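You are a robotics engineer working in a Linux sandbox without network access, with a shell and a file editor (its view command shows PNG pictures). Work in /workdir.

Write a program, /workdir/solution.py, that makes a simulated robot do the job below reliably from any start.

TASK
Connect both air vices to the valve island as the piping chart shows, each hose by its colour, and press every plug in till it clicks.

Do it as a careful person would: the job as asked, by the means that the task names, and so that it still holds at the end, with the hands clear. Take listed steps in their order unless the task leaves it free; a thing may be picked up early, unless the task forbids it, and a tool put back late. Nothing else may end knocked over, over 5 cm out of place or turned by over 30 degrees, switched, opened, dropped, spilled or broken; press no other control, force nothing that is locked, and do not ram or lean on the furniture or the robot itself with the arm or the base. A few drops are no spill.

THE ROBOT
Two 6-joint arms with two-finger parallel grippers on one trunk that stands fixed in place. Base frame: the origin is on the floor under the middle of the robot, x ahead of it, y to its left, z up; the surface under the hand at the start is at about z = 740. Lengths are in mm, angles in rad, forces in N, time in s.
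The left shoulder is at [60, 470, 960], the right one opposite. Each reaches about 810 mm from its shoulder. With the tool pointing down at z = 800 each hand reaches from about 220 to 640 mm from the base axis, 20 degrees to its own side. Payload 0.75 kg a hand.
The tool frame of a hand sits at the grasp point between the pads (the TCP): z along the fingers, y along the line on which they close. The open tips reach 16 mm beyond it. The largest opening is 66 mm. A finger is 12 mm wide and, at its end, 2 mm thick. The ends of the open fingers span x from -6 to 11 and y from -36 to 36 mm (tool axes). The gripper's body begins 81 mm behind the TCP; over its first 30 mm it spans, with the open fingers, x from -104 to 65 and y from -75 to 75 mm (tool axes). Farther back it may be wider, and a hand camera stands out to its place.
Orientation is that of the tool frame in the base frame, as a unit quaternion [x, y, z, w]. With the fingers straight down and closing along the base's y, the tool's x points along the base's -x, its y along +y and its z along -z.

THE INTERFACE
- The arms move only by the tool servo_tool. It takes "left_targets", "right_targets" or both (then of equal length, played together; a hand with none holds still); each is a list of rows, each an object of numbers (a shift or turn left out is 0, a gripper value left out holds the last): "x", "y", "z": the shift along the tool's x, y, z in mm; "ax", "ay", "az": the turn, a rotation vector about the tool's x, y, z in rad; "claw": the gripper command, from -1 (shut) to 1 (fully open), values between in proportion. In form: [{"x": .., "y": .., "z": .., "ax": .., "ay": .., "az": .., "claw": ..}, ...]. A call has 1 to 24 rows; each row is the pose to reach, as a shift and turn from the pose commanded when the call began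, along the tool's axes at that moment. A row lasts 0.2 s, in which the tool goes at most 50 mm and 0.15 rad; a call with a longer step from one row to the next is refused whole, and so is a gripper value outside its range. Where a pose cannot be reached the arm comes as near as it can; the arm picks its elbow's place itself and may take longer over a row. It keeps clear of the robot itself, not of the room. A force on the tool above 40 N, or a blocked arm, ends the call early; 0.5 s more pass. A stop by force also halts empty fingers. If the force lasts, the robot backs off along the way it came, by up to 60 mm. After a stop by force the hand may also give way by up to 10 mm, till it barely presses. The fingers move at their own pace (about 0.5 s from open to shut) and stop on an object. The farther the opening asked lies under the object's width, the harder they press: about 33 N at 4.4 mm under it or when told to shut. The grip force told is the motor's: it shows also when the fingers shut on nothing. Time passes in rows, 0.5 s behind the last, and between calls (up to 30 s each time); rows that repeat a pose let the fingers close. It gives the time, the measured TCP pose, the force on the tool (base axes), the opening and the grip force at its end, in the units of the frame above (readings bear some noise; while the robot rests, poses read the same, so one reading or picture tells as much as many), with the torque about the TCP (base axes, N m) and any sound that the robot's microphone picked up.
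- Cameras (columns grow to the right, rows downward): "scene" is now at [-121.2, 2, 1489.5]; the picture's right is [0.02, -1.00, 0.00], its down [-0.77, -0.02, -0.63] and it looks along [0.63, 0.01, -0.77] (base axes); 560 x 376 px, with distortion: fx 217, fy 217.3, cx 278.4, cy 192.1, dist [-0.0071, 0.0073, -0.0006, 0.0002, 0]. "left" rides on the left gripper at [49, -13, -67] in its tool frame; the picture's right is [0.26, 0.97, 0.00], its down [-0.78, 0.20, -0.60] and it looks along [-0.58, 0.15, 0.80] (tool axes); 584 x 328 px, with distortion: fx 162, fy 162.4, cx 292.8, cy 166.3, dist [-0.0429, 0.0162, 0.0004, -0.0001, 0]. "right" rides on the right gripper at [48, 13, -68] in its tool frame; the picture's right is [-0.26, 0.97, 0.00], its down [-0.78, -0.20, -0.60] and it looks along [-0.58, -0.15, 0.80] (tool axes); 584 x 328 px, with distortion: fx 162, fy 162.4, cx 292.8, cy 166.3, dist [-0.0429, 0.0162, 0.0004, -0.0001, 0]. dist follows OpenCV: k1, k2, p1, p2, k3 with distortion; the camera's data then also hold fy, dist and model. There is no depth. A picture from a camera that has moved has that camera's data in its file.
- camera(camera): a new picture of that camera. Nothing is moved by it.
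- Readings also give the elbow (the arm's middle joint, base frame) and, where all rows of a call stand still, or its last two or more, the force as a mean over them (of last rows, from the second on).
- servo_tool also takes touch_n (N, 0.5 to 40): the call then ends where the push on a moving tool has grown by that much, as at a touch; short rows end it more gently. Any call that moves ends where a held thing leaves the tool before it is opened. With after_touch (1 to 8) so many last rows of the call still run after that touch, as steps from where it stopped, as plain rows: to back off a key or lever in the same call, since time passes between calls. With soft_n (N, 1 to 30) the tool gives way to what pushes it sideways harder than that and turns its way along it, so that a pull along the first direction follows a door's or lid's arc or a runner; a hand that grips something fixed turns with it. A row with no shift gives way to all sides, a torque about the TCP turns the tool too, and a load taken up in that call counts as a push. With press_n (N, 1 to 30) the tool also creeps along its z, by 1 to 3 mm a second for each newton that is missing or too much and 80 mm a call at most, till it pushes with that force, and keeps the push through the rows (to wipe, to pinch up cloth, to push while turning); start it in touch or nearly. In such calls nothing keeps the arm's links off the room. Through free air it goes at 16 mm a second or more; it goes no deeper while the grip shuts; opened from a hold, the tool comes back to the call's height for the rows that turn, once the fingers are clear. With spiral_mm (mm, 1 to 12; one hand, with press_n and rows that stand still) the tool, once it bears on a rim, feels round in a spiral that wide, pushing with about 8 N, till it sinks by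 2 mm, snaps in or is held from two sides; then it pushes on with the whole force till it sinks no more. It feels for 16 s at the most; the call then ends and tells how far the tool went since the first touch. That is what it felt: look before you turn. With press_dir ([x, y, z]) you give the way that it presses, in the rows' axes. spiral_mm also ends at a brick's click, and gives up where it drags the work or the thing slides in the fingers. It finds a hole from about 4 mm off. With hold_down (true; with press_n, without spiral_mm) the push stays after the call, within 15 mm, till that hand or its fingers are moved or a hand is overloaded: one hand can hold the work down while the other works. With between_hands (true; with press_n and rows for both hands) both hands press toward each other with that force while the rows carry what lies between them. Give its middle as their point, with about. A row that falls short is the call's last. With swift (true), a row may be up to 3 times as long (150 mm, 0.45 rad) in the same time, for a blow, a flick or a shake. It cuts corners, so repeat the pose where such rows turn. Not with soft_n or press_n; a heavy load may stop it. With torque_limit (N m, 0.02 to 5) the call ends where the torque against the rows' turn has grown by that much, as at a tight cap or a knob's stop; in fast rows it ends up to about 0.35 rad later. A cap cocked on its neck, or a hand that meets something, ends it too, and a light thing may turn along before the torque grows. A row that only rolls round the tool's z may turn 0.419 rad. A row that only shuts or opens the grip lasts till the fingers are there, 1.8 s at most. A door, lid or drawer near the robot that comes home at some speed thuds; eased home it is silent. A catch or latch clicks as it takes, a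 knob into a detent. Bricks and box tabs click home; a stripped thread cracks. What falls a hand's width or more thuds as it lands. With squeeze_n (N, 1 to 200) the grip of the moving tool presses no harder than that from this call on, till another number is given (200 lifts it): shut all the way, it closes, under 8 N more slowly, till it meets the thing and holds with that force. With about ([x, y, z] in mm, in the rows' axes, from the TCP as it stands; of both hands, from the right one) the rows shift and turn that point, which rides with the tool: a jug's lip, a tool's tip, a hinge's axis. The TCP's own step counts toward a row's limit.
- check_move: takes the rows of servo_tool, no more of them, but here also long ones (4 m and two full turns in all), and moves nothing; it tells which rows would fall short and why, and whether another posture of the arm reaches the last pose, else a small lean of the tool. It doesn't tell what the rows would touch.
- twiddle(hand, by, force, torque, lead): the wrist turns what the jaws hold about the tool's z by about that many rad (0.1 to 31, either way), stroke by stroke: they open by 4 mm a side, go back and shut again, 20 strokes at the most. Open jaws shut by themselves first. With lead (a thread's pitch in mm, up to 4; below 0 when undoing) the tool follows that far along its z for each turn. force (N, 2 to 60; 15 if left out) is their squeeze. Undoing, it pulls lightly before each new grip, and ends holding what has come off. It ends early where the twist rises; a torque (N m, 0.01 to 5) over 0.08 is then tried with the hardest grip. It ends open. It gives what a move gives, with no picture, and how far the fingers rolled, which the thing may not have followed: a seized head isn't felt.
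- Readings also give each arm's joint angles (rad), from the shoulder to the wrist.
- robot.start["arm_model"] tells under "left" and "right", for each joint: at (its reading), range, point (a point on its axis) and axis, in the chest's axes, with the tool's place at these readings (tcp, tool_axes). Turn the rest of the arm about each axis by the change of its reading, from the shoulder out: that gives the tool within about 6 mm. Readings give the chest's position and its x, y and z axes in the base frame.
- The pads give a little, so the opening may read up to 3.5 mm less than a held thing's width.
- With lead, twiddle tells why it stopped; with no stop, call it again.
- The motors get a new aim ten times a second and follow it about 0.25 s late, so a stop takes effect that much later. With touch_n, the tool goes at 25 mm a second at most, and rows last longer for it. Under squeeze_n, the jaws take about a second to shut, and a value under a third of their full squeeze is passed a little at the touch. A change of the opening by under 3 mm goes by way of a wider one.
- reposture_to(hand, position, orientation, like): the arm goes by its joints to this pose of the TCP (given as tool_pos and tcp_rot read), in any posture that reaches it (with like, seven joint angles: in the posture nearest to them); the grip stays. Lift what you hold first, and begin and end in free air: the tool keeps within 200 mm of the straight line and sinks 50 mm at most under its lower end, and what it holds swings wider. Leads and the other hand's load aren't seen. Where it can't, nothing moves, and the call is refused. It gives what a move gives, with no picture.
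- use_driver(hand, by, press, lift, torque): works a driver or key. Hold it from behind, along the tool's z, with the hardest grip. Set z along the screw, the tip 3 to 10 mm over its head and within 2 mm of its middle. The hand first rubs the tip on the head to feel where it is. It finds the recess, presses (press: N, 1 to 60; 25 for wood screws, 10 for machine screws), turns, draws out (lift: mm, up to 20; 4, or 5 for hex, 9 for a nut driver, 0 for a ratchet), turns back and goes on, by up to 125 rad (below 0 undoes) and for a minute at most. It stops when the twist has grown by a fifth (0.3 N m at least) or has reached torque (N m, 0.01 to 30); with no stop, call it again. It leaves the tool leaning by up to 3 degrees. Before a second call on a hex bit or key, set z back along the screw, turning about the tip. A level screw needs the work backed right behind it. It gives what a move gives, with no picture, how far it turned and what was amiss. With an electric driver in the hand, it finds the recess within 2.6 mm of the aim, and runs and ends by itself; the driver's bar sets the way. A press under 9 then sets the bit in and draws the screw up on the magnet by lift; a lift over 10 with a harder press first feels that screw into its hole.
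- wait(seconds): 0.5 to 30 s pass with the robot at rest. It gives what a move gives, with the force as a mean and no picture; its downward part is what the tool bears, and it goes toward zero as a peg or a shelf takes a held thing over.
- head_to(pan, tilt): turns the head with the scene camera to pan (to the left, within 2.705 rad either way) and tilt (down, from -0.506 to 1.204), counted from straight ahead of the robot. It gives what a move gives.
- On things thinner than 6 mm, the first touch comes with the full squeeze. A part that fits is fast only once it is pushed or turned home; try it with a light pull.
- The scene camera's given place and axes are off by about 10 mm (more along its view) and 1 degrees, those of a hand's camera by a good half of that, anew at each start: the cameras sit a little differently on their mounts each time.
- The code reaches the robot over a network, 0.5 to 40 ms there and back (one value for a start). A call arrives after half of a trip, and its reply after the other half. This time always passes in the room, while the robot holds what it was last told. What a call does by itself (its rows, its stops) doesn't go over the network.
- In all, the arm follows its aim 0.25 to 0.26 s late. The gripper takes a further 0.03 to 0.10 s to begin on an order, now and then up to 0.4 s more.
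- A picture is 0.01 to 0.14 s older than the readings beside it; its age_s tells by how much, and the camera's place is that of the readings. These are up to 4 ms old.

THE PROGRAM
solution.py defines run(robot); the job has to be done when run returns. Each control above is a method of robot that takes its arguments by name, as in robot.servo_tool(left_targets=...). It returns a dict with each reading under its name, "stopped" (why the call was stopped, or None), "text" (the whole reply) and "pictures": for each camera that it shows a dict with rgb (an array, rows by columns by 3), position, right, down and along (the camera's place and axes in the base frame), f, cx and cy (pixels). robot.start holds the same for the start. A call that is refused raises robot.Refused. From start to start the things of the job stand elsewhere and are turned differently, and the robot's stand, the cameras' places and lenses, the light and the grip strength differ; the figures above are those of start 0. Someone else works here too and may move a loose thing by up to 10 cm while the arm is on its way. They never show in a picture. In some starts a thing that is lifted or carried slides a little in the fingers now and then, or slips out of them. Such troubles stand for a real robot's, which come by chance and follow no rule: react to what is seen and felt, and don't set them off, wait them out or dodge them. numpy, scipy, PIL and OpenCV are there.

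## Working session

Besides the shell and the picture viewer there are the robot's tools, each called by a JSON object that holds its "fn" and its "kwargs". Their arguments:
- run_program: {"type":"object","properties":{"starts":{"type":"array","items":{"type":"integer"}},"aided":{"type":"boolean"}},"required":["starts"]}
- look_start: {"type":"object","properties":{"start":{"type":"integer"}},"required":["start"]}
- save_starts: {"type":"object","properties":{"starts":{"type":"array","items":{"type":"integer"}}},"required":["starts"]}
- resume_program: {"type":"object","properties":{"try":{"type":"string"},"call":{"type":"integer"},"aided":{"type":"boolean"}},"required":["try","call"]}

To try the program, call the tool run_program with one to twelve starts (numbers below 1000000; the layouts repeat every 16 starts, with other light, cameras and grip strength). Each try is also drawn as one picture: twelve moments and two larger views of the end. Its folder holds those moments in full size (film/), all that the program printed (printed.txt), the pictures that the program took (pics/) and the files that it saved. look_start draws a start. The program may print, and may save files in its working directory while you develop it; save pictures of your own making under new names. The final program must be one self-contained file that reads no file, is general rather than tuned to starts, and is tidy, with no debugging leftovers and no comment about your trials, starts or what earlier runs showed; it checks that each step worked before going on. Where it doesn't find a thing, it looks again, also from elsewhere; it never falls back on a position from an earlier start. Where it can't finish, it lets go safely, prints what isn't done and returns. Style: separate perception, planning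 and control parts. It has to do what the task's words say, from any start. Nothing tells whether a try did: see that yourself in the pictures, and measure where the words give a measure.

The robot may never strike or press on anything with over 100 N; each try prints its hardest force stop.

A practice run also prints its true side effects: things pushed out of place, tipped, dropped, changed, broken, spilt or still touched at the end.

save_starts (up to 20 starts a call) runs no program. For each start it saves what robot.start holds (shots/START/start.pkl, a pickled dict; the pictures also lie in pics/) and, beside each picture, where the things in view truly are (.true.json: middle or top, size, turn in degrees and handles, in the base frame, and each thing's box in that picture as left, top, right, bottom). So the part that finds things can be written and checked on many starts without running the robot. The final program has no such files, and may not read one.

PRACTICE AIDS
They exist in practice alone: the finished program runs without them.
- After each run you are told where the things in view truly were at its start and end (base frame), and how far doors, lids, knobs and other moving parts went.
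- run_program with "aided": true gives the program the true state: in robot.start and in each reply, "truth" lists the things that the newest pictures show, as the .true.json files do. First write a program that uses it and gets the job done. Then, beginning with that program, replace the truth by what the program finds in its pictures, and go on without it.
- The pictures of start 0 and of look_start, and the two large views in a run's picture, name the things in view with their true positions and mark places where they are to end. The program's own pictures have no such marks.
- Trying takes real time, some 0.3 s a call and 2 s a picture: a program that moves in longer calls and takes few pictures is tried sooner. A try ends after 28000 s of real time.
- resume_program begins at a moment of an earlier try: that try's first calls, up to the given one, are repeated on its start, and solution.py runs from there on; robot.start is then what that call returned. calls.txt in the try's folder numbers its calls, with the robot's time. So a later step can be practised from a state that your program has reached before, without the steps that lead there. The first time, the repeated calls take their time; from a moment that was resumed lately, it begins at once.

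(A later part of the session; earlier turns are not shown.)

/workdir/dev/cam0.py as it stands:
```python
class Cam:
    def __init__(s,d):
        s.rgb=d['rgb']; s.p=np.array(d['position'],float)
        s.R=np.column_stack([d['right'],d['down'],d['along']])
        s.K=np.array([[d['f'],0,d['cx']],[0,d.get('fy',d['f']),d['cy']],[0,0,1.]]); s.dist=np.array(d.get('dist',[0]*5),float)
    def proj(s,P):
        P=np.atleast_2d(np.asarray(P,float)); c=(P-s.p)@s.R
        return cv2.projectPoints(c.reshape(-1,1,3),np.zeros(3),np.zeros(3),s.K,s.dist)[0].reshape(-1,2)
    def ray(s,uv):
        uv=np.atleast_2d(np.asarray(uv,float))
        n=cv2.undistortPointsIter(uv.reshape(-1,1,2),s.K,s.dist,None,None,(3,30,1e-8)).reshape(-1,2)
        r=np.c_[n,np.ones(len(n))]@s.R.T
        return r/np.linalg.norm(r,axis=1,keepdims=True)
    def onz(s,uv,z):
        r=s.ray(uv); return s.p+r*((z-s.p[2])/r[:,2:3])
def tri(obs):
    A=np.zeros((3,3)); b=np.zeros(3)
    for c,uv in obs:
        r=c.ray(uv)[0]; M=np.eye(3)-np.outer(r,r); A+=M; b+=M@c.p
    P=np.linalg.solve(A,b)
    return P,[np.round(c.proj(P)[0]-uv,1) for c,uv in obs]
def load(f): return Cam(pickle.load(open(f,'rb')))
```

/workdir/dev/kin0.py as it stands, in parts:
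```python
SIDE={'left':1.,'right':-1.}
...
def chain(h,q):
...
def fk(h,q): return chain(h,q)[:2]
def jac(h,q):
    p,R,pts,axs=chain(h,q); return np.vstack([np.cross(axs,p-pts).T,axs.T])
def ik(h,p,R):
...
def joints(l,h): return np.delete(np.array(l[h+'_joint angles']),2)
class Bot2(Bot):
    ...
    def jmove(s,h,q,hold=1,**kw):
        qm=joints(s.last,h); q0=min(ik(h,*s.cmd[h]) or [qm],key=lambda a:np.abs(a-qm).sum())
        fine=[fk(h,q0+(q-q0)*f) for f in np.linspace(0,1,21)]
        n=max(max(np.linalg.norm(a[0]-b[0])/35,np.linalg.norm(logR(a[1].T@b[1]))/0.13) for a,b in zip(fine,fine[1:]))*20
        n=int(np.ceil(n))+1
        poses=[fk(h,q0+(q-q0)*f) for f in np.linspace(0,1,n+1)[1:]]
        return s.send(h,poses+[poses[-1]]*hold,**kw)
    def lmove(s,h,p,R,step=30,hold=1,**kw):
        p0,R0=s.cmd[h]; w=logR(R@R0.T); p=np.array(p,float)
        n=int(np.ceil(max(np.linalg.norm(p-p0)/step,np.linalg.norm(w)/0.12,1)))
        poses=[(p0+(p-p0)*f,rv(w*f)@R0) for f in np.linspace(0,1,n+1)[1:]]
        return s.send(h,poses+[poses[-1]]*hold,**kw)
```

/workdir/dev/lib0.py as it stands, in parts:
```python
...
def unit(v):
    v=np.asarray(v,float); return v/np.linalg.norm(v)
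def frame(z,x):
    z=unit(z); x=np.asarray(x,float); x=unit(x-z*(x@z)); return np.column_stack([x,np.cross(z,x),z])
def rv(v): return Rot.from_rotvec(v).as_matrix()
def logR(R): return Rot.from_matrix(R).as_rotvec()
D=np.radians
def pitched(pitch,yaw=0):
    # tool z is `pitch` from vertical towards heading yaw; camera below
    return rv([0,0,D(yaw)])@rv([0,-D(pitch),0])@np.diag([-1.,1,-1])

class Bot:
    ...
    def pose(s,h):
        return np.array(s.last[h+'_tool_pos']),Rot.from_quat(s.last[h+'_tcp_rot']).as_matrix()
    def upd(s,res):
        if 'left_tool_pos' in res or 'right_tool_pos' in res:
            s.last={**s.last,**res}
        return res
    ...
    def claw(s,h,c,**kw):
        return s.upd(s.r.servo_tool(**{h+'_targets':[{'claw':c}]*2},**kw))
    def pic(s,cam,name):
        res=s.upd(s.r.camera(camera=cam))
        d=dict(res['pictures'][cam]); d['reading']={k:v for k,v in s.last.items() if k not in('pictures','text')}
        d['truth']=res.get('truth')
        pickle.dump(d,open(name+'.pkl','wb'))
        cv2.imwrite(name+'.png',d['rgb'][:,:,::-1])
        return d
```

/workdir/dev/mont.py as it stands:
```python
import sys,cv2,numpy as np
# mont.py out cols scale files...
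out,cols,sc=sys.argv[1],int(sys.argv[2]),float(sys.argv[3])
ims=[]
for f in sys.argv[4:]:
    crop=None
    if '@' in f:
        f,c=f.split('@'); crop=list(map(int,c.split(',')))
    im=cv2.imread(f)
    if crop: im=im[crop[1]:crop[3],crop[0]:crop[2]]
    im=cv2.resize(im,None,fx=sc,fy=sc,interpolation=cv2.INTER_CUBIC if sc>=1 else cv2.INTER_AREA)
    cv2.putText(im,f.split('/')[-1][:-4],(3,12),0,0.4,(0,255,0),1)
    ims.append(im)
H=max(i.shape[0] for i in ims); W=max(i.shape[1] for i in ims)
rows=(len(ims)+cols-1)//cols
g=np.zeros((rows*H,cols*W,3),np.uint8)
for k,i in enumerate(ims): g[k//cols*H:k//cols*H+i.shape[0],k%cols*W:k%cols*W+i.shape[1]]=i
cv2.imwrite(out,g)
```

```bash
cd /workdir/dev; cat > sfm.py <<'EOF'
import sys,glob,os,itertools
exec(open('lib0.py').read()); exec(open('cam0.py').read()); exec(open('kin0.py').read())
def fingermask(cams):
    g=np.array([cv2.cvtColor(c.rgb,cv2.COLOR_RGB2GRAY) for c in cams]).astype(float)
    m=(np.percentile(g,85,axis=0)<70)|(g.std(0)<17)
    m[:100]=0
    m=cv2.morphologyEx(m.astype(np.uint8),cv2.MORPH_CLOSE,np.ones((15,15),np.uint8))
    return cv2.dilate(m,np.ones((9,9),np.uint8))
def build(d):
    names=sorted(os.path.basename(f)[:-4] for f in glob.glob(d+'/[lr][0-9][0-9].pkl'))
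    data=[pickle.load(open(f'{d}/{n}.pkl','rb')) for n in names]; cams=[Cam(x) for x in data]
    masks={k:fingermask([c for c,n in zip(cams,names) if n[0]==k]) for k in 'lr'}
    cv2.imwrite('../v/mask.png',np.hstack([masks['l'],masks['r']])*255)
    sift=cv2.SIFT_create(contrastThreshold=0.02,enable_precise_upscale=True); F=[]
    for n,c in zip(names,cams):
        k,de=sift.detectAndCompute(cv2.cvtColor(c.rgb,cv2.COLOR_RGB2GRAY),(1-masks[n[0]])*255)
        de=np.sqrt(de/de.sum(1,keepdims=True)); uv=np.array([p.pt for p in k]); F.append((uv,de,c.ray(uv)))
    par={}
    def find(a):
        while par.setdefault(a,a)!=a: a=par[a]
        return a
    for i,j in itertools.combinations(range(len(cams)),2):
        S=F[i][1]@F[j][1].T; o=np.argsort(-S,1)[:,:2]; d1=np.sqrt(np.maximum(2-2*S[np.arange(len(S)),o[:,0]],0)); d2=np.sqrt(np.maximum(2-2*S[np.arange(len(S)),o[:,1]],0))
        a=np.nonzero((d1<0.8*d2)&(S.argmax(0)[o[:,0]]==np.arange(len(S))))[0]; b=o[a,0]
        if len(a)<12: continue
        ra=F[i][2][a]@cams[i].R; rb=F[j][2][b]@cams[j].R
        E,m=cv2.findEssentialMat(ra[:,:2]/ra[:,2:],rb[:,:2]/rb[:,2:],np.eye(3),cv2.RANSAC,0.999,1.0/162)
        if E is None or m.sum()<12: continue
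        for x,y in zip(a[m.ravel()>0],b[m.ravel()>0]):
            par[find((i,tuple(F[i][0][x].round(2))))]=find((j,tuple(F[j][0][y].round(2))))
    T={}
    for a in list(par): T.setdefault(find(a),[]).append(a)
    tracks=[]
    for t in T.values():
        cnt=np.bincount([a[0] for a in t]); t=[a for a in t if cnt[a[0]]==1]
        if len(t)>=3: tracks.append(t)
    print(len(tracks),'tracks',sum(map(len,tracks)))
    pickle.dump((names,tracks),open(d+'/tracks.pk','wb'))
for d in sys.argv[1:]: build(d)
EOF
time python3 sfm.py ../runs/004_start2 ../runs/004_start5; cd ../runs/004_start5;  python3 /workdir/dev/mont.py /workdir/v/a.png 3 0.7 l0[0-5].png r0[0-4].png ../../v/mask.png@0,0,584,328
```

```text
1130 tracks 7254
1112 tracks 7100
real	3m34.678s
user	6m12.871s
sys	0m2.292s
```

View /workdir/v/a.png

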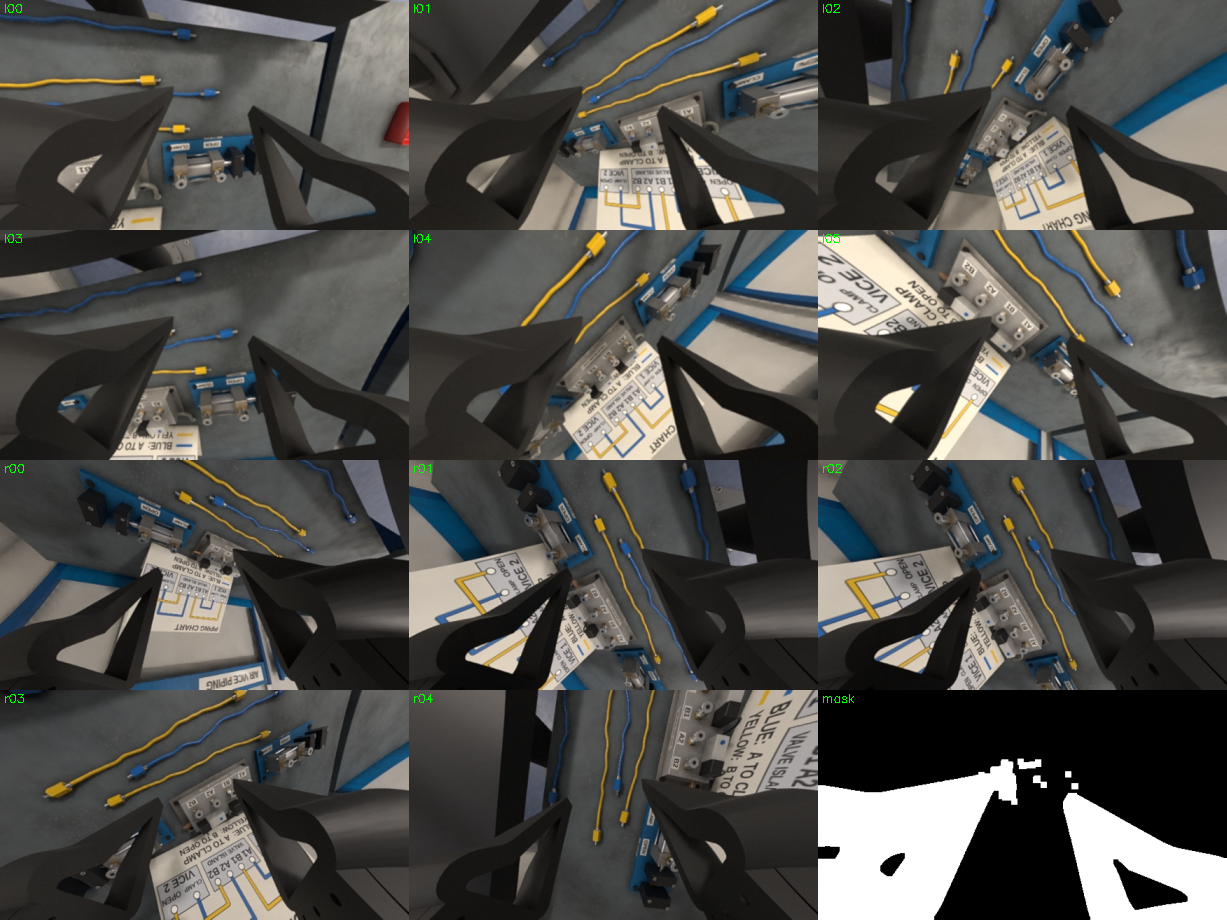

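```bash
cd /workdir/dev; cat > ba.py <<'EOF'
import sys,glob,os
exec(open('lib0.py').read()); exec(open('cam0.py').read()); exec(open('kin0.py').read())
import scipy.sparse as sp, scipy.sparse.linalg as spl
def skew(v):
    M=np.zeros(v.shape[:-1]+(3,3)); M[...,0,1]=-v[...,2];M[...,0,2]=v[...,1];M[...,1,0]=v[...,2];M[...,1,2]=-v[...,0];M[...,2,0]=-v[...,1];M[...,2,1]=v[...,0]; return M
def solve(P,R,P0,R0,X,ci,pi,nrm,fixed,Xfix,sig,iters=8):
    nc=len(P)
    for it in range(iters):
        d=X[pi]-P[ci]; c=np.einsum('nij,ni->nj',R[ci],d); z=np.maximum(c[:,2],20); r=(c[:,:2]/z[:,None]-nrm)*162
        Jp=np.zeros((len(c),2,3)); Jp[:,0,0]=Jp[:,1,1]=162/z; Jp[:,:,2]=-162*c[:,:2]/z[:,None]**2
        JX=Jp@R[ci].transpose(0,2,1); Jw=JX@skew(d)
        e=np.linalg.norm(r,axis=1); w=1/(1+(e/sig)**2)/0.5*(c[:,2]>30)
        w=w*np.where(fixed[pi],1.5,1)
        J=np.concatenate([-JX,Jw,JX],2)*w[:,None,None]
        cols=np.concatenate([ci[:,None]*6+np.arange(6),nc*6+pi[:,None]*3+np.arange(3)],1)
        A=sp.csr_matrix((J.ravel(),(np.repeat(np.arange(2*len(c)),9),np.repeat(cols[:,None,:],2,1).ravel())),shape=(2*len(c),nc*6+3*len(X)))
        pw=np.r_[np.tile([1/40]*3+[1/0.2]*3,nc),np.repeat(np.where(fixed,1/0.4,1/300),3)]
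        pr=np.r_[np.concatenate([np.r_[P[k]-P0[k],logR(R[k]@R0[k].T)] for k in range(nc)]),np.where(fixed[:,None],X-Xfix,0).ravel()]
        dx=spl.spsolve((A.T@A+sp.diags(pw**2)).tocsc(),-(A.T@(r*w[:,None]).ravel()+pw**2*pr))
        for k in range(nc): P[k]+=dx[6*k:6*k+3]; R[k]=rv(dx[6*k+3:6*k+6])@R[k]
        X+=dx[6*nc:].reshape(-1,3)
    return e
def blobs(rgb):
    hsv=cv2.cvtColor(rgb,cv2.COLOR_RGB2HSV); H,S,V=[hsv[...,k].astype(int) for k in range(3)]
    return {'y':((H>12)&(H<35)&(S>140)&(V>60)),'b':((H>102)&(H<118)&(S>150)&(V>45))}
for d in sys.argv[1:]:
    names,tracks=pickle.load(open(d+'/tracks.pk','rb'))
    data=[pickle.load(open(f'{d}/{n}.pkl','rb')) for n in names]; cams=[Cam(x) for x in data]
    P0=np.array([c.p for c in cams]); R0=np.array([Rot.from_matrix(c.R).as_matrix() for c in cams]); P=P0.copy(); R=R0.copy()
    def nr(i,uv): r=cams[i].ray(uv)[0]@cams[i].R; return r[:2]/r[2]
    X=[];obs=[]
    for t in tracks:
        x,res=tri([(cams[i],np.array(uv)) for i,uv in t])
        if not(700<x[2]<1100 and 150<x[0]<1100 and abs(x[1])<900) or np.median(np.linalg.norm(res,axis=1))>25: continue
        for i,uv in t: obs.append((i,len(X),*nr(i,uv)))
        X.append(x)
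    X=np.array(X); o=np.array(obs); fixed=np.zeros(len(X),bool)
    for sg in (20,8,3,1.5): e=solve(P,R,P0,R0,X,o[:,0].astype(int),o[:,1].astype(int),o[:,2:],fixed,X.copy(),sg)
    print(len(X),np.percentile(e,[50,75,90]))
    plugs={}
    for x in data:
        for t in x['truth']:
            if 'plug' in t['name']: plugs[tuple(t['centre'])]=t['name'][0]
    n0=len(X); X=np.r_[X,np.array(list(plugs))]; fixed=np.arange(len(X))>=n0; Xfix=X.copy()
    for rep in range(3):
        ob=[]
        for i,c in enumerate(cams):
            c.p=P[i].copy(); c.R=R[i].copy(); B=blobs(c.rgb)
            for k,(pc,col) in enumerate(plugs.items()):
                z=(np.array(pc)-c.p)@c.R
                if z[2]<60 or np.hypot(z[0],z[1])>1.3*z[2]: continue
                uv=c.proj(pc)[0]; rad=162/z[2]
                if not(20<uv[0]<564 and 15<uv[1]<313) or rad<0.55: continue
                kk=int(round(11*rad))|1
                m=cv2.morphologyEx(B[col].astype(np.uint8),cv2.MORPH_OPEN,cv2.getStructuringElement(cv2.MORPH_ELLIPSE,(kk,kk)))
                n,lab,st,ce=cv2.connectedComponentsWithStats(m)
                if n<2: continue
                j=1+np.argmin(np.linalg.norm(ce[1:]-uv,axis=1))
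                if np.linalg.norm(ce[j]-uv)<(30 if rep==0 else 5)*rad and st[j,4]>300*rad**2: ob.append((i,n0+k,*nr(i,ce[j])))
        o2=np.r_[o,np.array(ob)]
        for sg in ((15,5,2,1) if rep==0 else (1,)): e=solve(P,R,P0,R0,X,o2[:,0].astype(int),o2[:,1].astype(int),o2[:,2:],fixed,Xfix,sg)
        print(len(ob),np.percentile(e[:len(o)],[50,75,90]).round(2),np.percentile(e[len(o):],[50,75,90]).round(2))
    good=np.bincount(o2[e<1,0].astype(int),minlength=len(cams))
    pickle.dump(dict(names=names,P=P,R=R,P0=P0,R0=R0,good=good,X=X),open(d+'/ba.pk','wb'))
    for i in list(range(0,64,6)): print(names[i],good[i],(P[i]-P0[i]).round(1),np.degrees(logR(R[i]@R0[i].T)).round(1))
EOF
time python3 ba.py ../runs/004_start2 ../runs/004_start5
```

```text
674 [0.39857013 0.88197543 4.48449298]
118 [0.35 1.02 4.81] [0.25 0.41 0.59]
112 [0.34 1.03 4.88] [0.25 0.39 0.67]
112 [0.34 1.03 4.88] [0.24 0.39 0.72]
l00 24 [ 5.2 -3.4 -8.4] [ 4.6  0.4 -5. ]
l06 33 [ 2.8 -7.9 -9.8] [ 4.8 -2.7 -5.3]
l12 13 [  0.8   0.7 -18.6] [ 3.6 -0.  -6. ]
l18 11 [-2.8 -6.1 -2.3] [ 3.1  0.5 -6.6]
l24 20 [  1.4  -3.9 -13.8] [ 5.  -0.2 -5. ]
l30 39 [ 7.1 -5.9 -9.4] [ 5.5 -3.4 -4.1]
r04 42 [-3.7  1.  -3.2] [-0.7 -3.9  3.8]
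r10 35 [-1.8  3.7  2.2] [-1.4 -1.1  4.2]
r16 42 [-4.3  1.7 -3.5] [-0.1 -4.1  3.7]
r22 64 [-3.8  4.9 -1.1] [-0.5 -2.7  4.4]
r28 61 [-5.6  4.4 -1.7] [-1.4 -3.7  4.5]
678 [0.39351463 0.88038393 5.56981643]
109 [0.36 1.01 5.84] [0.23 0.34 0.49]
111 [0.35 1.01 5.95] [0.23 0.35 0.47]
111 [0.35 1.01 5.93] [0.23 0.35 0.47]
l00 29 [ 0.5 -2.7 -5.4] [ 1.6 -1.4 -2. ]
l06 37 [-1.4 -4.4 -5.1] [ 0.8 -2.  -1.9]
l12 18 [ 2.5 -2.2 -8.4] [ 2.8 -1.  -2.2]
l18 16 [-3.   2.4 -4.5] [ 0.7 -0.3 -2.1]
l24 21 [ 3.9 -6.1 -8.9] [ 2.7 -1.1 -1.8]
l30 45 [-1.2 -4.8  1.5] [ 1.2 -1.5 -1.8]
r04 48 [15.3 -1.3 11.5] [ 3.3  1.2 -5.8]
r10 35 [-16.9  -6.1  -2.1] [ 5.  -0.4 -3.5]
r16 40 [12.2  3.8 12.8] [ 3.6  2.  -5. ]
r22 69 [9.2 3.  9.5] [ 3.9  3.  -2.7]
r28 61 [7.8 1.7 9.8] [ 4.4  1.7 -4.2]
real	0m53.466s
user	0m48.840s
sys	0m2.277s
```

```bash
cd /workdir/dev; cat > fit1.py <<'EOF'
import sys
exec(open('lib0.py').read()); exec(open('cam0.py').read()); exec(open('kin0.py').read())
from scipy.optimize import least_squares
np.set_printoptions(suppress=True,linewidth=200)
def grav(h,q):
    p,R,pts,axs=chain(h,q)
    coms=[(1,(pts[1]+pts[2])/2,0.8),(2,pts[2]+(pts[3]-pts[2])*0.35,0.32),(3,pts[2]+(pts[3]-pts[2])*0.83,0.41),(4,pts[4]+R[:,2]*45,0.115),(5,pts[4]+R@[-15,0,105],0.6)]
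    t=np.zeros(6)
    for k,c,m in coms:
        for j in range(k+1): t[j]+=axs[j]@np.cross((c-pts[j])/1000,[0,0,-9.81*m])
    return t
for d in sys.argv[1:]:
    B=pickle.load(open(d+'/ba.pk','rb'))
    for h in SIDE:
        idx=[i for i,n in enumerate(B['names']) if n[0]==h[0] and B['good'][i]>=12]
        rd=[pickle.load(open(f"{d}/{B['names'][i]}.pkl",'rb'))['reading'] for i in idx]
        Q=[joints(r,h) for r in rd]; G=[grav(h,q) for q in Q]
        def res(x,mode):
            out=[]
            for i,q,g,r in zip(idx,Q,G,rd):
                dq=D(x[:6])
                if mode>=1: dq=dq+D(np.r_[0,x[12:17]])*g
                if mode>=2: dq=dq+D(np.r_[0,x[17:22]])*np.tanh(g/0.05)*np.array([0,1,1,1,1,1])
                if mode>=3: dq=dq+D(x[22:28])*(q-np.mean(Q,0))
                p0,R0=fk(h,q); p,R=fk(h,q+dq)
                cp=R0.T@(B['P0'][i]-p0)+x[6:9]; cR=rv(D(x[9:12]))@R0.T@B['R0'][i]
                out.append(np.r_[B['P'][i]-(p+R@cp),np.degrees(logR(B['R'][i]@(R@cR).T))])
            return np.array(out)
        for mode in range(4):
            f=lambda x:np.r_[(res(x,mode)*[1,1,1,4,4,4]).ravel(),x*0.2]
            s=least_squares(f,np.zeros(28),loss='soft_l1'); r=res(s.x,mode)
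            print(d[-6:],h,len(idx),'mode',mode,'res',(1.48*np.median(np.abs(r),0)).round(2))
            print('    off',s.x[:6].round(2),'cam',s.x[6:12].round(1),'comp',s.x[12:17].round(2) if mode>0 else '','bl',s.x[17:22].round(2) if mode>1 else '',s.x[22:].round(2) if mode>2 else '')
EOF
time python3 fit1.py ../runs/004_start2 ../runs/004_start5
```

```text
start2 left 31 mode 0 res [1.45 2.84 1.81 0.19 0.26 0.17]
    off [ 0.96  1.66 -2.18 -4.43  3.27 -0.71] cam [-6.9 -4.8  5.4 -0.4  0.1  1.7] comp  bl  
start2 left 31 mode 1 res [1.22 2.41 1.6  0.24 0.22 0.09]
    off [ 0.95  2.49 -2.85 -4.46  3.32 -0.34] cam [-6.4 -4.7  5.5 -0.4  0.   2.1] comp [-0.11  0.17 -0.72  0.03  7.43] bl  
start2 left 31 mode 2 res [1.31 2.45 1.57 0.25 0.2  0.08]
    off [ 0.95  1.24 -1.42 -4.47  3.35 -0.32] cam [-6.4 -4.7  5.6 -0.4  0.1  2.1] comp [-0.11  0.15 -0.92 -0.08  0.36] bl [ 1.24 -1.42  0.05  0.03  0.48] 
start2 left 31 mode 3 res [1.18 1.53 1.24 0.24 0.23 0.21]
    off [ 1.03 -0.35 -0.85 -4.43  3.48  0.19] cam [-6.2 -3.7  5.  -0.4 -0.   2.5] comp [ 0.39 -0.25 -0.17  2.5   0.77] bl [-0.35 -0.85  0.05  0.04  0.58] [-0.64 -1.03  1.38  0.46  1.72  0.01]
start2 right 32 mode 0 res [1.28 1.64 1.66 0.24 0.26 0.14]
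    off [ 1.21  0.    0.47 -2.43 -1.4   0.34] cam [-0.3  1.3 -1.  -0.6 -0.2 -3.1] comp  bl  
start2 right 32 mode 1 res [1.22 1.61 1.24 0.23 0.26 0.16]
    off [ 1.22 -0.81 -0.43 -2.42 -1.36  0.26] cam [-0.5  1.4 -0.6 -0.6 -0.2 -2.9] comp [ 0.11  0.27  0.22 -0.21 -2.62] bl  
start2 right 32 mode 2 res [1.24 1.59 1.24 0.22 0.27 0.15]
    off [ 1.22 -0.4  -0.22 -2.42 -1.37  0.25] cam [-0.5  1.5 -0.6 -0.6 -0.2 -2.9] comp [ 0.11  0.28  0.47 -0.32 -0.16] bl [-0.4  -0.22 -0.05  0.02 -0.19] 
start2 right 32 mode 3 res [1.25 1.49 1.4  0.28 0.23 0.13]
    off [ 1.22 -1.12 -0.09 -2.38 -1.15  0.24] cam [-1.2  1.4  0.7 -0.6 -0.3 -3. ] comp [ 0.32  0.17  3.24  0.67 -0.08] bl [-1.12 -0.09 -0.08 -0.03 -0.14] [ 0.44 -0.62  0.32  1.45  0.39 -0.03]
start5 left 31 mode 0 res [1.17 1.31 0.68 0.17 0.19 0.13]
    off [ 0.36  0.67 -0.6  -2.08  0.36  1.25] cam [-0.1 -4.2  2.1 -0.3 -0.8  2. ] comp  bl  
start5 left 31 mode 1 res [1.12 1.17 0.92 0.19 0.16 0.13]
    off [ 0.36  0.82  0.53 -2.07  0.41  0.95] cam [ 0.  -4.3  2.  -0.3 -0.8  1.7] comp [-0.01 -0.37 -0.09  0.33  0.53] bl  
start5 left 31 mode 2 res [1.15 1.16 0.93 0.18 0.16 0.14]
    off [ 0.36  0.4   0.29 -2.07  0.41  0.95] cam [ 0.  -4.3  2.  -0.3 -0.8  1.7] comp [-0.01 -0.39 -0.01  0.17  0.09] bl [ 0.4   0.29 -0.02  0.03  0.03] 
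start5 left 31 mode 3 res [1.33 0.96 0.65 0.16 0.2  0.13]
    off [ 0.37 -0.36  0.41 -2.12  0.51  0.85] cam [ 0.  -4.2  2.3 -0.3 -0.8  1.6] comp [ 0.23 -0.5  -1.11  0.85  0.16] bl [-0.36  0.41 -0.01  0.03  0.1 ] [-0.   -0.66  0.46 -0.62  0.4   0.01]
start5 right 32 mode 0 res [1.42 1.93 1.5  0.24 0.27 0.28]
    off [-1.35 -1.22  1.74  4.33 -2.51  1.68] cam [ 3.7  8.7 -1.7 -0.1 -0.4  0.1] comp  bl  
start5 right 32 mode 1 res [1.56 1.83 1.19 0.25 0.31 0.19]
    off [-1.35 -1.84  3.01  4.35 -2.51  1.78] cam [ 3.6  8.7 -1.6 -0.1 -0.4  0. ] comp [ 0.09 -0.36  0.31 -0.02 -7.1 ] bl  
start5 right 32 mode 2 res [1.55 1.82 1.13 0.26 0.25 0.19]
    off [-1.35 -0.91  1.51  4.36 -2.52  1.83] cam [ 3.6  8.7 -1.7 -0.1 -0.4 -0. ] comp [ 0.09 -0.36  0.89 -0.09  0.36] bl [-0.91  1.51 -0.12  0.01 -0.54] 
start5 right 32 mode 3 res [1.58 1.14 1.41 0.21 0.24 0.21]
    off [-1.39 -0.14  0.86  4.32 -2.23  1.85] cam [ 2.7  8.8  0.2 -0.1 -0.4  0.1] comp [-0.18  0.03  1.26 -0.65  0.4 ] bl [-0.14  0.86 -0.09 -0.01 -0.68] [ 1.05  1.1  -0.27  0.42 -0.48  0.19]
real	0m32.136s
user	0m31.299s
sys	0m0.135s
```

```bash
cd /workdir/dev; cat > fit2.py <<'EOF'
import sys
exec(open('lib0.py').read()); exec(open('cam0.py').read()); exec(open('kin0.py').read())
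from scipy.optimize import least_squares
np.set_printoptions(suppress=True,linewidth=200)
CAL={}
for st in (2,5):
    d=f'../runs/004_start{st}'
    B=pickle.load(open(d+'/ba.pk','rb'))
    for h in SIDE:
        idx=[i for i,n in enumerate(B['names']) if n[0]==h[0] and B['good'][i]>=12]
        rd=[pickle.load(open(f"{d}/{B['names'][i]}.pkl",'rb'))['reading'] for i in idx]
        T=[(np.array(r[h+'_tool_pos']),Rot.from_quat(r[h+'_tcp_rot']).as_matrix()) for r in rd]
        Q=[min(ik(h,*t),key=lambda a:np.abs(a-joints(r,h)).sum()) for t,r in zip(T,rd)]
        mp=np.array([t[1].T@(B['P0'][i]-t[0]) for t,i in zip(T,idx)]); print('mount',mp.mean(0).round(2),mp.std(0).round(2),np.degrees(np.std([q-joints(r,h) for q,r in zip(Q,rd)],0)).round(3))
        def res(x):
            out=[]
            for i,q,(p0,R0) in zip(idx,Q,T):
                p,R=fk(h,q+D(x[:6]))
                cp=R0.T@(B['P0'][i]-p0)+x[6:9]; cR=rv(D(x[9:12]))@R0.T@B['R0'][i]
                out.append(np.r_[B['P'][i]-(p+R@cp),np.degrees(logR(B['R'][i]@(R@cR).T))])
            return np.array(out)
        s=least_squares(lambda x:np.r_[(res(x)*[.7,.7,.7,4,4,4]).ravel(),x/np.array([2]*6+[4]*3+[.4]*3)],np.zeros(12),loss='soft_l1'); r=res(s.x)
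        print(st,h,s.x.round(2),(1.48*np.median(np.abs(r),0)).round(2)); CAL[st,h]=s.x.round(3).tolist()
open('cal0.py','w').write('CAL='+repr(CAL)+'''
def truecam(d,h,x):
    r=d['reading']; x=np.array(x); p0,R0=np.array(r[h+'_tool_pos']),Rot.from_quat(r[h+'_tcp_rot']).as_matrix()
    q=min(ik(h,p0,R0) or [joints(r,h)],key=lambda a:np.abs(a-joints(r,h)).sum())
    c=Cam(d); p,R=fk(h,q+D(x[:6])); c.p=p+R@(R0.T@(c.p-p0)+x[6:9]); c.R=R@rv(D(x[9:12]))@R0.T@c.R; c.tp=p; c.tR=R
    return c
''')
EOF
python3 fit2.py
cat > t2.py <<'EOF'
for f in ('lib0','cam0','kin0','cal0'): exec(open(f+'.py').read())
d='../runs/003_start2/'
L={n:truecam(pickle.load(open(d+n+'.pkl','rb')),'left',CAL[2,'left']) for n in 'l0 l1 l2 l3 l4 l5 l6'.split()}
off={'l0':(0,0),'l1':(584,0),'l2':(0,328),'l3':(584,328),'l4':(0,656),'l5':(584,656),'l6':(0,984)}
obs={'A1':dict(l0=(210,80),l1=(775,39),l2=(187,373),l3=(942,430),l4=(446,761),l6=(390,1094)),
'B1':dict(l0=(149,72),l3=(860,420),l4=(383,752),l5=(1030,746),l6=(344,1086)),
'A2':dict(l0=(73,60),l3=(769,410),l4=(309,739),l5=(938,723),l6=(294,1077)),
'B2':dict(l3=(658,396),l4=(221,725),l5=(822,696),l6=(235,1068)),
'C1':dict(l0=(344,112),l1=(998,115),l3=(1112,476)),'O1':dict(l0=(414,123),l1=(1103,131))}
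for k,o in obs.items():
    P,res=tri([(L[n],np.array(uv)-off[n]) for n,uv in o.items()]); print(k,P.round(1),np.array(res).tolist())
EOF
python3 t2.py
```

```text
mount [ 47.78 -11.88 -68.3 ] [0.7  0.32 0.38] [0.036 0.053 0.082 0.071 0.069 0.065]
2 left [ 1.01  1.66 -2.11 -4.44  3.23 -2.25 -7.4  -5.73  5.12 -0.4   0.07  0.08] [1.49 2.87 1.91 0.19 0.24 0.18]
mount [ 47.47  12.27 -67.62] [0.42 0.23 0.19] [0.035 0.054 0.085 0.073 0.08  0.069]
2 right [ 1.19 -0.02  0.44 -2.43 -1.38 -2.66 -0.89  3.79 -0.73 -0.56 -0.15 -0.1 ] [1.44 1.81 1.79 0.25 0.24 0.14]
mount [ 48.12 -13.25 -68.13] [0.57 0.59 0.29] [0.041 0.05  0.06  0.071 0.064 0.071]
5 left [ 0.37  0.66 -0.57 -2.06  0.35 -0.71 -0.73 -5.73  2.01 -0.29 -0.81  0.06] [1.33 1.32 0.69 0.17 0.2  0.12]
mount [ 47.24  12.73 -67.51] [0.3  0.32 0.19] [0.044 0.052 0.073 0.074 0.069 0.082]
5 right [-1.34 -1.27  1.64  4.31 -2.38  1.74  3.6   8.5  -0.9  -0.07 -0.39  0.03] [1.46 1.97 1.7  0.23 0.25 0.22]
A1 [509.1 139.2 800.5] [[0.2, -3.5], [-2.2, -2.6], [2.9, -0.9], [-0.1, 1.1], [-0.4, 3.2], [-2.1, 1.3]]
B1 [508.9  87.5 800.7] [[-2.0, -4.3], [3.1, 1.2], [0.4, 0.9], [-3.5, -0.2], [-1.2, 1.6]]
A2 [507.8  35.8 801.6] [[-4.5, -6.4], [4.7, 1.5], [1.8, 1.0], [-2.7, 1.4], [-2.2, 1.9]]
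B2 [503.  -14.9 804.4] [[1.2, 0.1], [2.9, -0.6], [-1.8, 3.0], [-1.3, -1.0]]
C1 [508.3 265.2 823.4] [[2.0, -2.2], [-0.2, -2.8], [-6.3, 4.0]]
O1 [511.  343.4 823.6] [[0.6, -0.6], [-2.0, 0.6]]
```

```bash
cd /workdir/dev; cat > t3.py <<'EOF'
for f in ('lib0','cam0','kin0','cal0'): exec(open(f+'.py').read())
np.set_printoptions(suppress=True,linewidth=200)
exec('def grav'+open('fit1.py').read().split('def grav')[1].split('for d in')[0])
for st in (2,5):
  H=pickle.load(open(f'../runs/004_start{st}/hist.pkl','rb'))
  for h in SIDE:
    E=[];T=[];G=[];S=[];prev=None
    for hh,cmd,r in H:
        if hh!=h: continue
        q=joints(r,h); sol=ik(h,*cmd)
        if not sol: continue
        qc=min(sol,key=lambda a:np.abs(a-q).sum())
        J=jac(h,q); J[:3]/=1000
        if prev is not None:
            E.append(np.degrees(qc-q)); T.append(J.T@np.r_[r[h+'_ft_force'],r[h+'_moment']]); G.append(grav(h,q)); S.append(np.sign(qc-prev))
        prev=qc
    E,T,G,S=map(np.array,(E,T,G,S))
    print(st,h,len(E))
    for j in range(6):
        A=np.c_[T[:,j],G[:,j],np.ones(len(E))]; c=np.linalg.lstsq(A,E[:,j],rcond=None)[0]
        A2=np.c_[S[:,j],G[:,j],np.ones(len(E))]; c2=np.linalg.lstsq(A2,E[:,j],rcond=None)[0]
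        print('  j',j,'std',E[:,j].std().round(2),'tau,grav,1',c.round(3),'res',(E[:,j]-A@c).std().round(2),'| sign,grav,1',c2.round(2),'res',(E[:,j]-A2@c2).std().round(2),'tau std',T[:,j].std().round(2))
EOF
python3 t3.py
```

```text
2 left 34
  j 0 std 0.2 tau,grav,1 [0.047 0.    0.098] res 0.19 | sign,grav,1 [0.08 0.   0.08] res 0.18 tau std 0.94
  j 1 std 0.95 tau,grav,1 [ 0.187  0.132 -1.541] res 0.88 | sign,grav,1 [ 0.97 -0.16  0.49] res 0.34 tau std 1.44
  j 2 std 0.67 tau,grav,1 [-0.079 -0.122  0.501] res 0.55 | sign,grav,1 [ 0.47 -0.04  0.24] res 0.48 tau std 4.72
  j 3 std 0.29 tau,grav,1 [-0.087  0.068 -0.163] res 0.29 | sign,grav,1 [ 0.13  0.32 -0.15] res 0.26 tau std 0.39
  j 4 std 0.39 tau,grav,1 [ 0.032 -0.523 -0.221] res 0.37 | sign,grav,1 [ 0.21 -0.1  -0.19] res 0.33 tau std 3.01
  j 5 std 0.37 tau,grav,1 [-3.616  1.376  0.034] res 0.34 | sign,grav,1 [0.22 2.69 0.08] res 0.3 tau std 0.04
2 right 34
  j 0 std 0.19 tau,grav,1 [-0.038  0.     0.079] res 0.19 | sign,grav,1 [0.01 0.   0.11] res 0.19 tau std 0.8
  j 1 std 0.97 tau,grav,1 [ 0.481 -0.11  -0.138] res 0.76 | sign,grav,1 [ 0.91 -0.15  0.68] res 0.49 tau std 1.35
  j 2 std 0.56 tau,grav,1 [-0.083 -0.709  2.278] res 0.35 | sign,grav,1 [ 0.39 -0.74  2.33] res 0.38 tau std 4.79
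  j 3 std 0.35 tau,grav,1 [-0.442  0.118 -0.217] res 0.33 | sign,grav,1 [ 0.17  0.78 -0.27] res 0.32 tau std 0.28
  j 4 std 0.32 tau,grav,1 [ 0.025 -0.163  0.041] res 0.31 | sign,grav,1 [0.18 0.22 0.01] res 0.28 tau std 3.29
  j 5 std 0.41 tau,grav,1 [-0.858  7.539  0.084] res 0.38 | sign,grav,1 [0.08 6.15 0.1 ] res 0.38 tau std 0.05
5 left 34
  j 0 std 0.19 tau,grav,1 [0.006 0.    0.12 ] res 0.19 | sign,grav,1 [0.09 0.   0.11] res 0.16 tau std 1.0
  j 1 std 1.05 tau,grav,1 [ 0.207  0.151 -1.734] res 0.97 | sign,grav,1 [ 1.11 -0.19  0.64] res 0.25 tau std 1.34
  j 2 std 0.54 tau,grav,1 [-0.079  0.029  0.151] res 0.38 | sign,grav,1 [ 0.42  0.08 -0.01] res 0.35 tau std 4.91
  j 3 std 0.25 tau,grav,1 [-0.172  0.215 -0.142] res 0.24 | sign,grav,1 [ 0.08  0.27 -0.14] res 0.23 tau std 0.37
  j 4 std 0.32 tau,grav,1 [ 0.024 -0.592 -0.352] res 0.29 | sign,grav,1 [ 0.16 -0.27 -0.32] res 0.26 tau std 3.23
  j 5 std 0.34 tau,grav,1 [-2.801  0.173  0.11 ] res 0.31 | sign,grav,1 [0.22 1.47 0.13] res 0.25 tau std 0.04
5 right 34
  j 0 std 0.14 tau,grav,1 [0.044 0.    0.085] res 0.14 | sign,grav,1 [0.08 0.   0.06] res 0.12 tau std 0.72
  j 1 std 0.97 tau,grav,1 [ 0.577 -0.074 -0.752] res 0.8 | sign,grav,1 [ 0.96 -0.17  0.51] res 0.4 tau std 1.0
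  j 2 std 0.42 tau,grav,1 [-0.061 -0.576  2.102] res 0.3 | sign,grav,1 [ 0.28 -0.56  2.02] res 0.29 tau std 4.21
  j 3 std 0.27 tau,grav,1 [-0.418 -0.257 -0.156] res 0.25 | sign,grav,1 [ 0.07 -0.01 -0.21] res 0.26 tau std 0.23
  j 4 std 0.34 tau,grav,1 [ 0.021 -0.652 -0.125] res 0.32 | sign,grav,1 [ 0.26  0.03 -0.18] res 0.23 tau std 2.99
  j 5 std 0.2 tau,grav,1 [-1.593  1.348  0.124] res 0.18 | sign,grav,1 [ 0.12 -1.24  0.15] res 0.17 tau std 0.04
```

```bash
cd /workdir/dev; cat > bot3.py <<'EOF'
class Bot3(Bot2):
    def __init__(s,robot,st):
        Bot2.__init__(s,robot); s.off={h:D(np.array(CAL[st,h][:6])) for h in SIDE}; s.st=st
    def q(s,h):
        qm=joints(s.last,h); return min(ik(h,*s.pose(h)) or [qm],key=lambda a:np.abs(a-qm).sum())
    def true(s,h): return fk(h,s.q(h)+s.off[h])
    def qfor(s,h,p,R,near=None):
        near=s.q(h) if near is None else near
        return min(ik(h,np.array(p,float),R),key=lambda a:np.abs(a-near).sum())-s.off[h]
    def tj(s,h,p,R,**kw): return s.jmove(h,s.qfor(h,p,R),**kw)
    def tl(s,h,p,R,**kw): return s.lmove(h,*fk(h,s.qfor(h,p,R)),**kw)
    def fine(s,h,p,R,n=4,tol=1.0):
        for i in range(n):
            pt,Rt=s.true(h); e=np.array(p)-pt
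            print('   fine err',e.round(1),np.degrees(logR(R@Rt.T)).round(1))
            if np.linalg.norm(e)<tol: break
            s.lmove(h,s.cmd[h][0]+e*0.8,rv(logR(R@Rt.T)*0.8)@s.cmd[h][1])
    def st_(s,h,tag):
        l=s.last; p,R=s.true(h)
        print(tag,h,'t',l['t'],'true',p.round(1),'z',R[:,2].round(3),'F',l[h+'_ft_force'],'M',l[h+'_moment'],'w',l[h+'_width'],l[h+'_grasp_force'],'stop',l['stopped'])
    def extra(s):
        return [x for x in s.last['text'].split('\n') if not x.startswith(('left_','right_','chest','head','t:','left j','right j'))]
def graspR(d,a):
    d=unit(d); z=d*np.sin(D(a))+np.array([0,0,-1])*np.cos(D(a)); return frame(z,d)
def lookat(h,c,target,up=(0,0,1)):
    # tool pose that puts the camera at c looking (tool z) so that the target is a bit above the fingertips
    v=unit(np.array(target,float)-c); u=unit(np.array([-0.2,0.14*SIDE[h],0.97]))
    A=frame(u,[1,0,0]); B=frame(v,-np.array(up,float)); R=B@A.T
    return np.array(c)-R@[48,-13*SIDE[h],-68],R
EOF
cat > e3.py <<'EOF'
def run(robot):
    b=Bot3(robot,2); h='left'
    for k in SIDE: b.jmove(k,ik(k,np.array([300,430*SIDE[k],1020.]),pitched(0))[0])
    b.upd(robot.head_to(pan=0.15,tilt=0.9))
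    P=np.array([408,245,748.]); d=np.array([0.03,1,0]); R=graspR(d,35)
    tip=R@[2,0,12]
    b.tj(h,P-tip+[0,0,100],R,claw=0.1); b.st_(h,'above'); b.pic(h,'a0')
    b.tl(h,P-tip+[0,0,35],R); b.fine(h,P-tip+[0,0,35],R); b.pic(h,'a1')
    b.tj('right',*lookat('right',np.array([330,40,850.]),P)); b.pic('right','a2')
    b.tl(h,P-tip+[0,0,14],R,step=8); b.fine(h,P-tip+[0,0,14],R); b.pic(h,'a3')
    for i in range(9):
        b.lmove(h,b.cmd[h][0]-[0,0,2.5],b.cmd[h][1],hold=2); b.st_(h,'down')
    b.pic(h,'a4'); b.pic('right','a5')
    b.claw(h,-1); b.st_(h,'shut'); b.pic(h,'a6')
    b.tl(h,P-tip+[0,0,120],R); b.st_(h,'lift'); b.pic(h,'a7'); b.pic('right','a8')
    b.tj('right',*lookat('right',np.array([400,-50,960.]),[460,240,860]))
    R2=pitched(55,-30); O=np.array([511,343,823.])
    b.tl(h,O+[-60,-20,110],R2,step=20); b.st_(h,'turned'); b.pic(h,'a9'); b.pic('right','b0'); b.pic('scene','b1')
    b.tl(h,O-R2@[2,0,12]+[0,0,50],R2,step=20); b.st_(h,'hover'); b.pic(h,'b2'); b.pic('right','b3'); b.pic('scene','b4')
EOF
cat lib0.py kin0.py cam0.py cal0.py bot3.py e3.py > ../solution.py
```

```text
(no output)
```

{"fn": "run_program", "kwargs": {"starts": [2], "aided": true}}

```text
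start 2: the program ran to its end; ended at 46 s after 44 calls; force stops 1, the hardest at 40 N; side effects: hose yellow a is still touched; picture: runs/005_start2/film.png
truly, at the start (base frame, mm): blue air hose middle [246.0, -37.0, 744.0]; blue hose plug middle [261.0, 175.0, 748.0], turned -152.0 degrees; blue hose plug middle [230.0, -250.0, 748.0], turned -130.0 degrees; yellow air hose middle [332.0, -3.0, 744.0]; yellow hose plug middle [321.0, 210.0, 748.0], turned 167.0 degrees; yellow hose plug middle [321.0, -214.0, 748.0], turned 42.0 degrees; blue air hose middle [334.0, 68.0, 748.0]; blue hose plug middle [350.0, 278.0, 748.0], turned 1.0 degrees; blue hose plug middle [272.0, -135.0, 749.0], turned 160.0 degrees; yellow air hose middle [401.0, 32.0, 744.0]; yellow hose plug middle [408.0, 245.0, 748.0], turned -151.0 degrees; yellow hose plug middle [395.0, -181.0, 748.0], turned -150.0 degrees; piping chart middle [714.0, -28.0, 873.0], turned -86.0 degrees
truly, at the end (base frame, mm): blue air hose middle [246.0, -37.0, 744.0]; blue hose plug middle [261.0, 175.0, 748.0], turned -152.0 degrees; blue hose plug middle [230.0, -250.0, 748.0], turned -130.0 degrees; yellow air hose middle [332.0, -3.0, 744.0]; yellow hose plug middle [321.0, 210.0, 748.0], turned 167.0 degrees; yellow hose plug middle [321.0, -214.0, 748.0], turned 42.0 degrees; blue air hose middle [334.0, 68.0, 748.0]; blue hose plug middle [350.0, 278.0, 748.0], turned 1.0 degrees; blue hose plug middle [272.0, -135.0, 749.0], turned 160.0 degrees; yellow air hose middle [498.0, 201.0, 898.0]; yellow hose plug middle [503.0, 340.0, 879.0], turned -45.0 degrees; yellow hose plug middle [462.0, 63.0, 760.0], turned -146.0 degrees; piping chart middle [714.0, -28.0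, 873.0], turned -86.0 degrees
above left t 10.8 true [405.7 237.  858.8] z [ 0.01   0.567 -0.824] F [-12.7, 12.6, 0.9] M [-0.33, -0.14, -0.04] w 36.0 0.1 stop None
   fine err [-1.7  3.  -3.8] [ 0.7  0.2 -0.2]
   fine err [-0.6  1.5  1.1] [ 0.  -0.1 -0.1]
   fine err [0.1 0.7 1.5] [-0.1 -0.2 -0.1]
   fine err [ 1.8 -2.2  4. ] [-0.6 -0.4  0.3]
   fine err [ -2.4 -15.1  -0.3] [-1.3 -0.8 -1.4]
   fine err [ -4.1 -12.7   2.4] [-0.8 -0.1 -1.9]
   fine err [ -5.  -11.3   3. ] [-0.7  0.2 -1.9]
STOP stopped in row 2 (left hand): the force on the tool passed its limit at 40 N (the readings are from after the stop) (hand on the other arm); the commanded pose is now the measured one
   fine err [ -5.9 -11.    4. ] [-0.7  0.2 -2.1]
down left t 26.9 true [409.5 245.9 765.2] z [ 0.002  0.583 -0.812] F [5.0, 0.8, -3.2] M [-0.05, 0.15, 0.23] w 36.0 0.0 stop None
down left t 28.0 true [409.6 245.7 765. ] z [ 0.003  0.584 -0.812] F [0.1, 4.9, 0.0] M [0.09, 0.38, 0.39] w 36.0 0.2 stop None
down left t 29.1 true [410.5 245.2 764.4] z [ 0.004  0.581 -0.814] F [-2.6, 8.0, 2.0] M [0.06, 0.33, 0.35] w 36.0 0.1 stop None
down left t 30.2 true [410.7 244.8 763.7] z [ 0.006  0.578 -0.816] F [-5.9, 11.3, 4.6] M [-0.01, 0.31, 0.34] w 36.0 0.0 stop None
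down left t 31.3 true [410.  243.1 761.5] z [ 0.008  0.578 -0.816] F [-5.6, 10.0, 5.2] M [0.06, 0.23, 0.25] w 36.0 0.1 stop None
down left t 32.4 true [410.  242.  759.2] z [ 0.012  0.576 -0.817] F [-7.3, 9.1, 4.9] M [0.15, 0.17, 0.18] w 36.0 0.1 stop None
down left t 33.5 true [410.1 240.6 757. ] z [ 0.018  0.571 -0.821] F [-3.6, 5.1, 4.3] M [0.06, 0.11, 0.11] w 36.0 0.2 stop None
down left t 34.6 true [409.1 240.5 754.3] z [ 0.016  0.573 -0.819] F [-7.3, 7.5, 3.7] M [0.24, 0.16, 0.13] w 36.0 0.1 stop None
down left t 35.7 true [408.8 240.4 751.4] z [ 0.016  0.574 -0.819] F [-7.3, 7.5, 5.4] M [0.22, 0.18, 0.11] w 36.0 0.1 stop None
shut left t 36.8 true [408.7 240.  751.3] z [ 0.012  0.572 -0.82 ] F [-11.8, 11.1, 5.0] M [0.04, -0.06, -0.07] w 17.1 33.1 stop None
lift left t 38.5 true [405.8 239.7 865.5] z [-0.003  0.591 -0.806] F [-2.7, 3.3, -8.1] M [-0.2, -0.24, -0.13] w 17.1 32.8 stop None
turned left t 44.5 true [451.3 305.9 943.2] z [ 0.698 -0.498 -0.514] F [12.7, -3.7, -2.1] M [0.35, 0.17, 0.13] w 17.1 32.6 stop None
hover left t 46.3 true [497.7 347.3 883.7] z [ 0.707 -0.415 -0.572] F [-11.3, 0.7, 4.4] M [0.34, 0.24, 0.08] w 16.2 33.1 stop None
```

```bash
cd /workdir/runs/005_start2; python3 /workdir/dev/mont.py /workdir/v/a.png 2 1 a1.png a4.png a5.png a6.png a7.png b0.png b2.png b3.png;  python3 /workdir/dev/mont.py /workdir/v/b.png 2 2 b1.png@120,70,420,290 b4.png@120,70,420,290
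```

```text
(no output)
```

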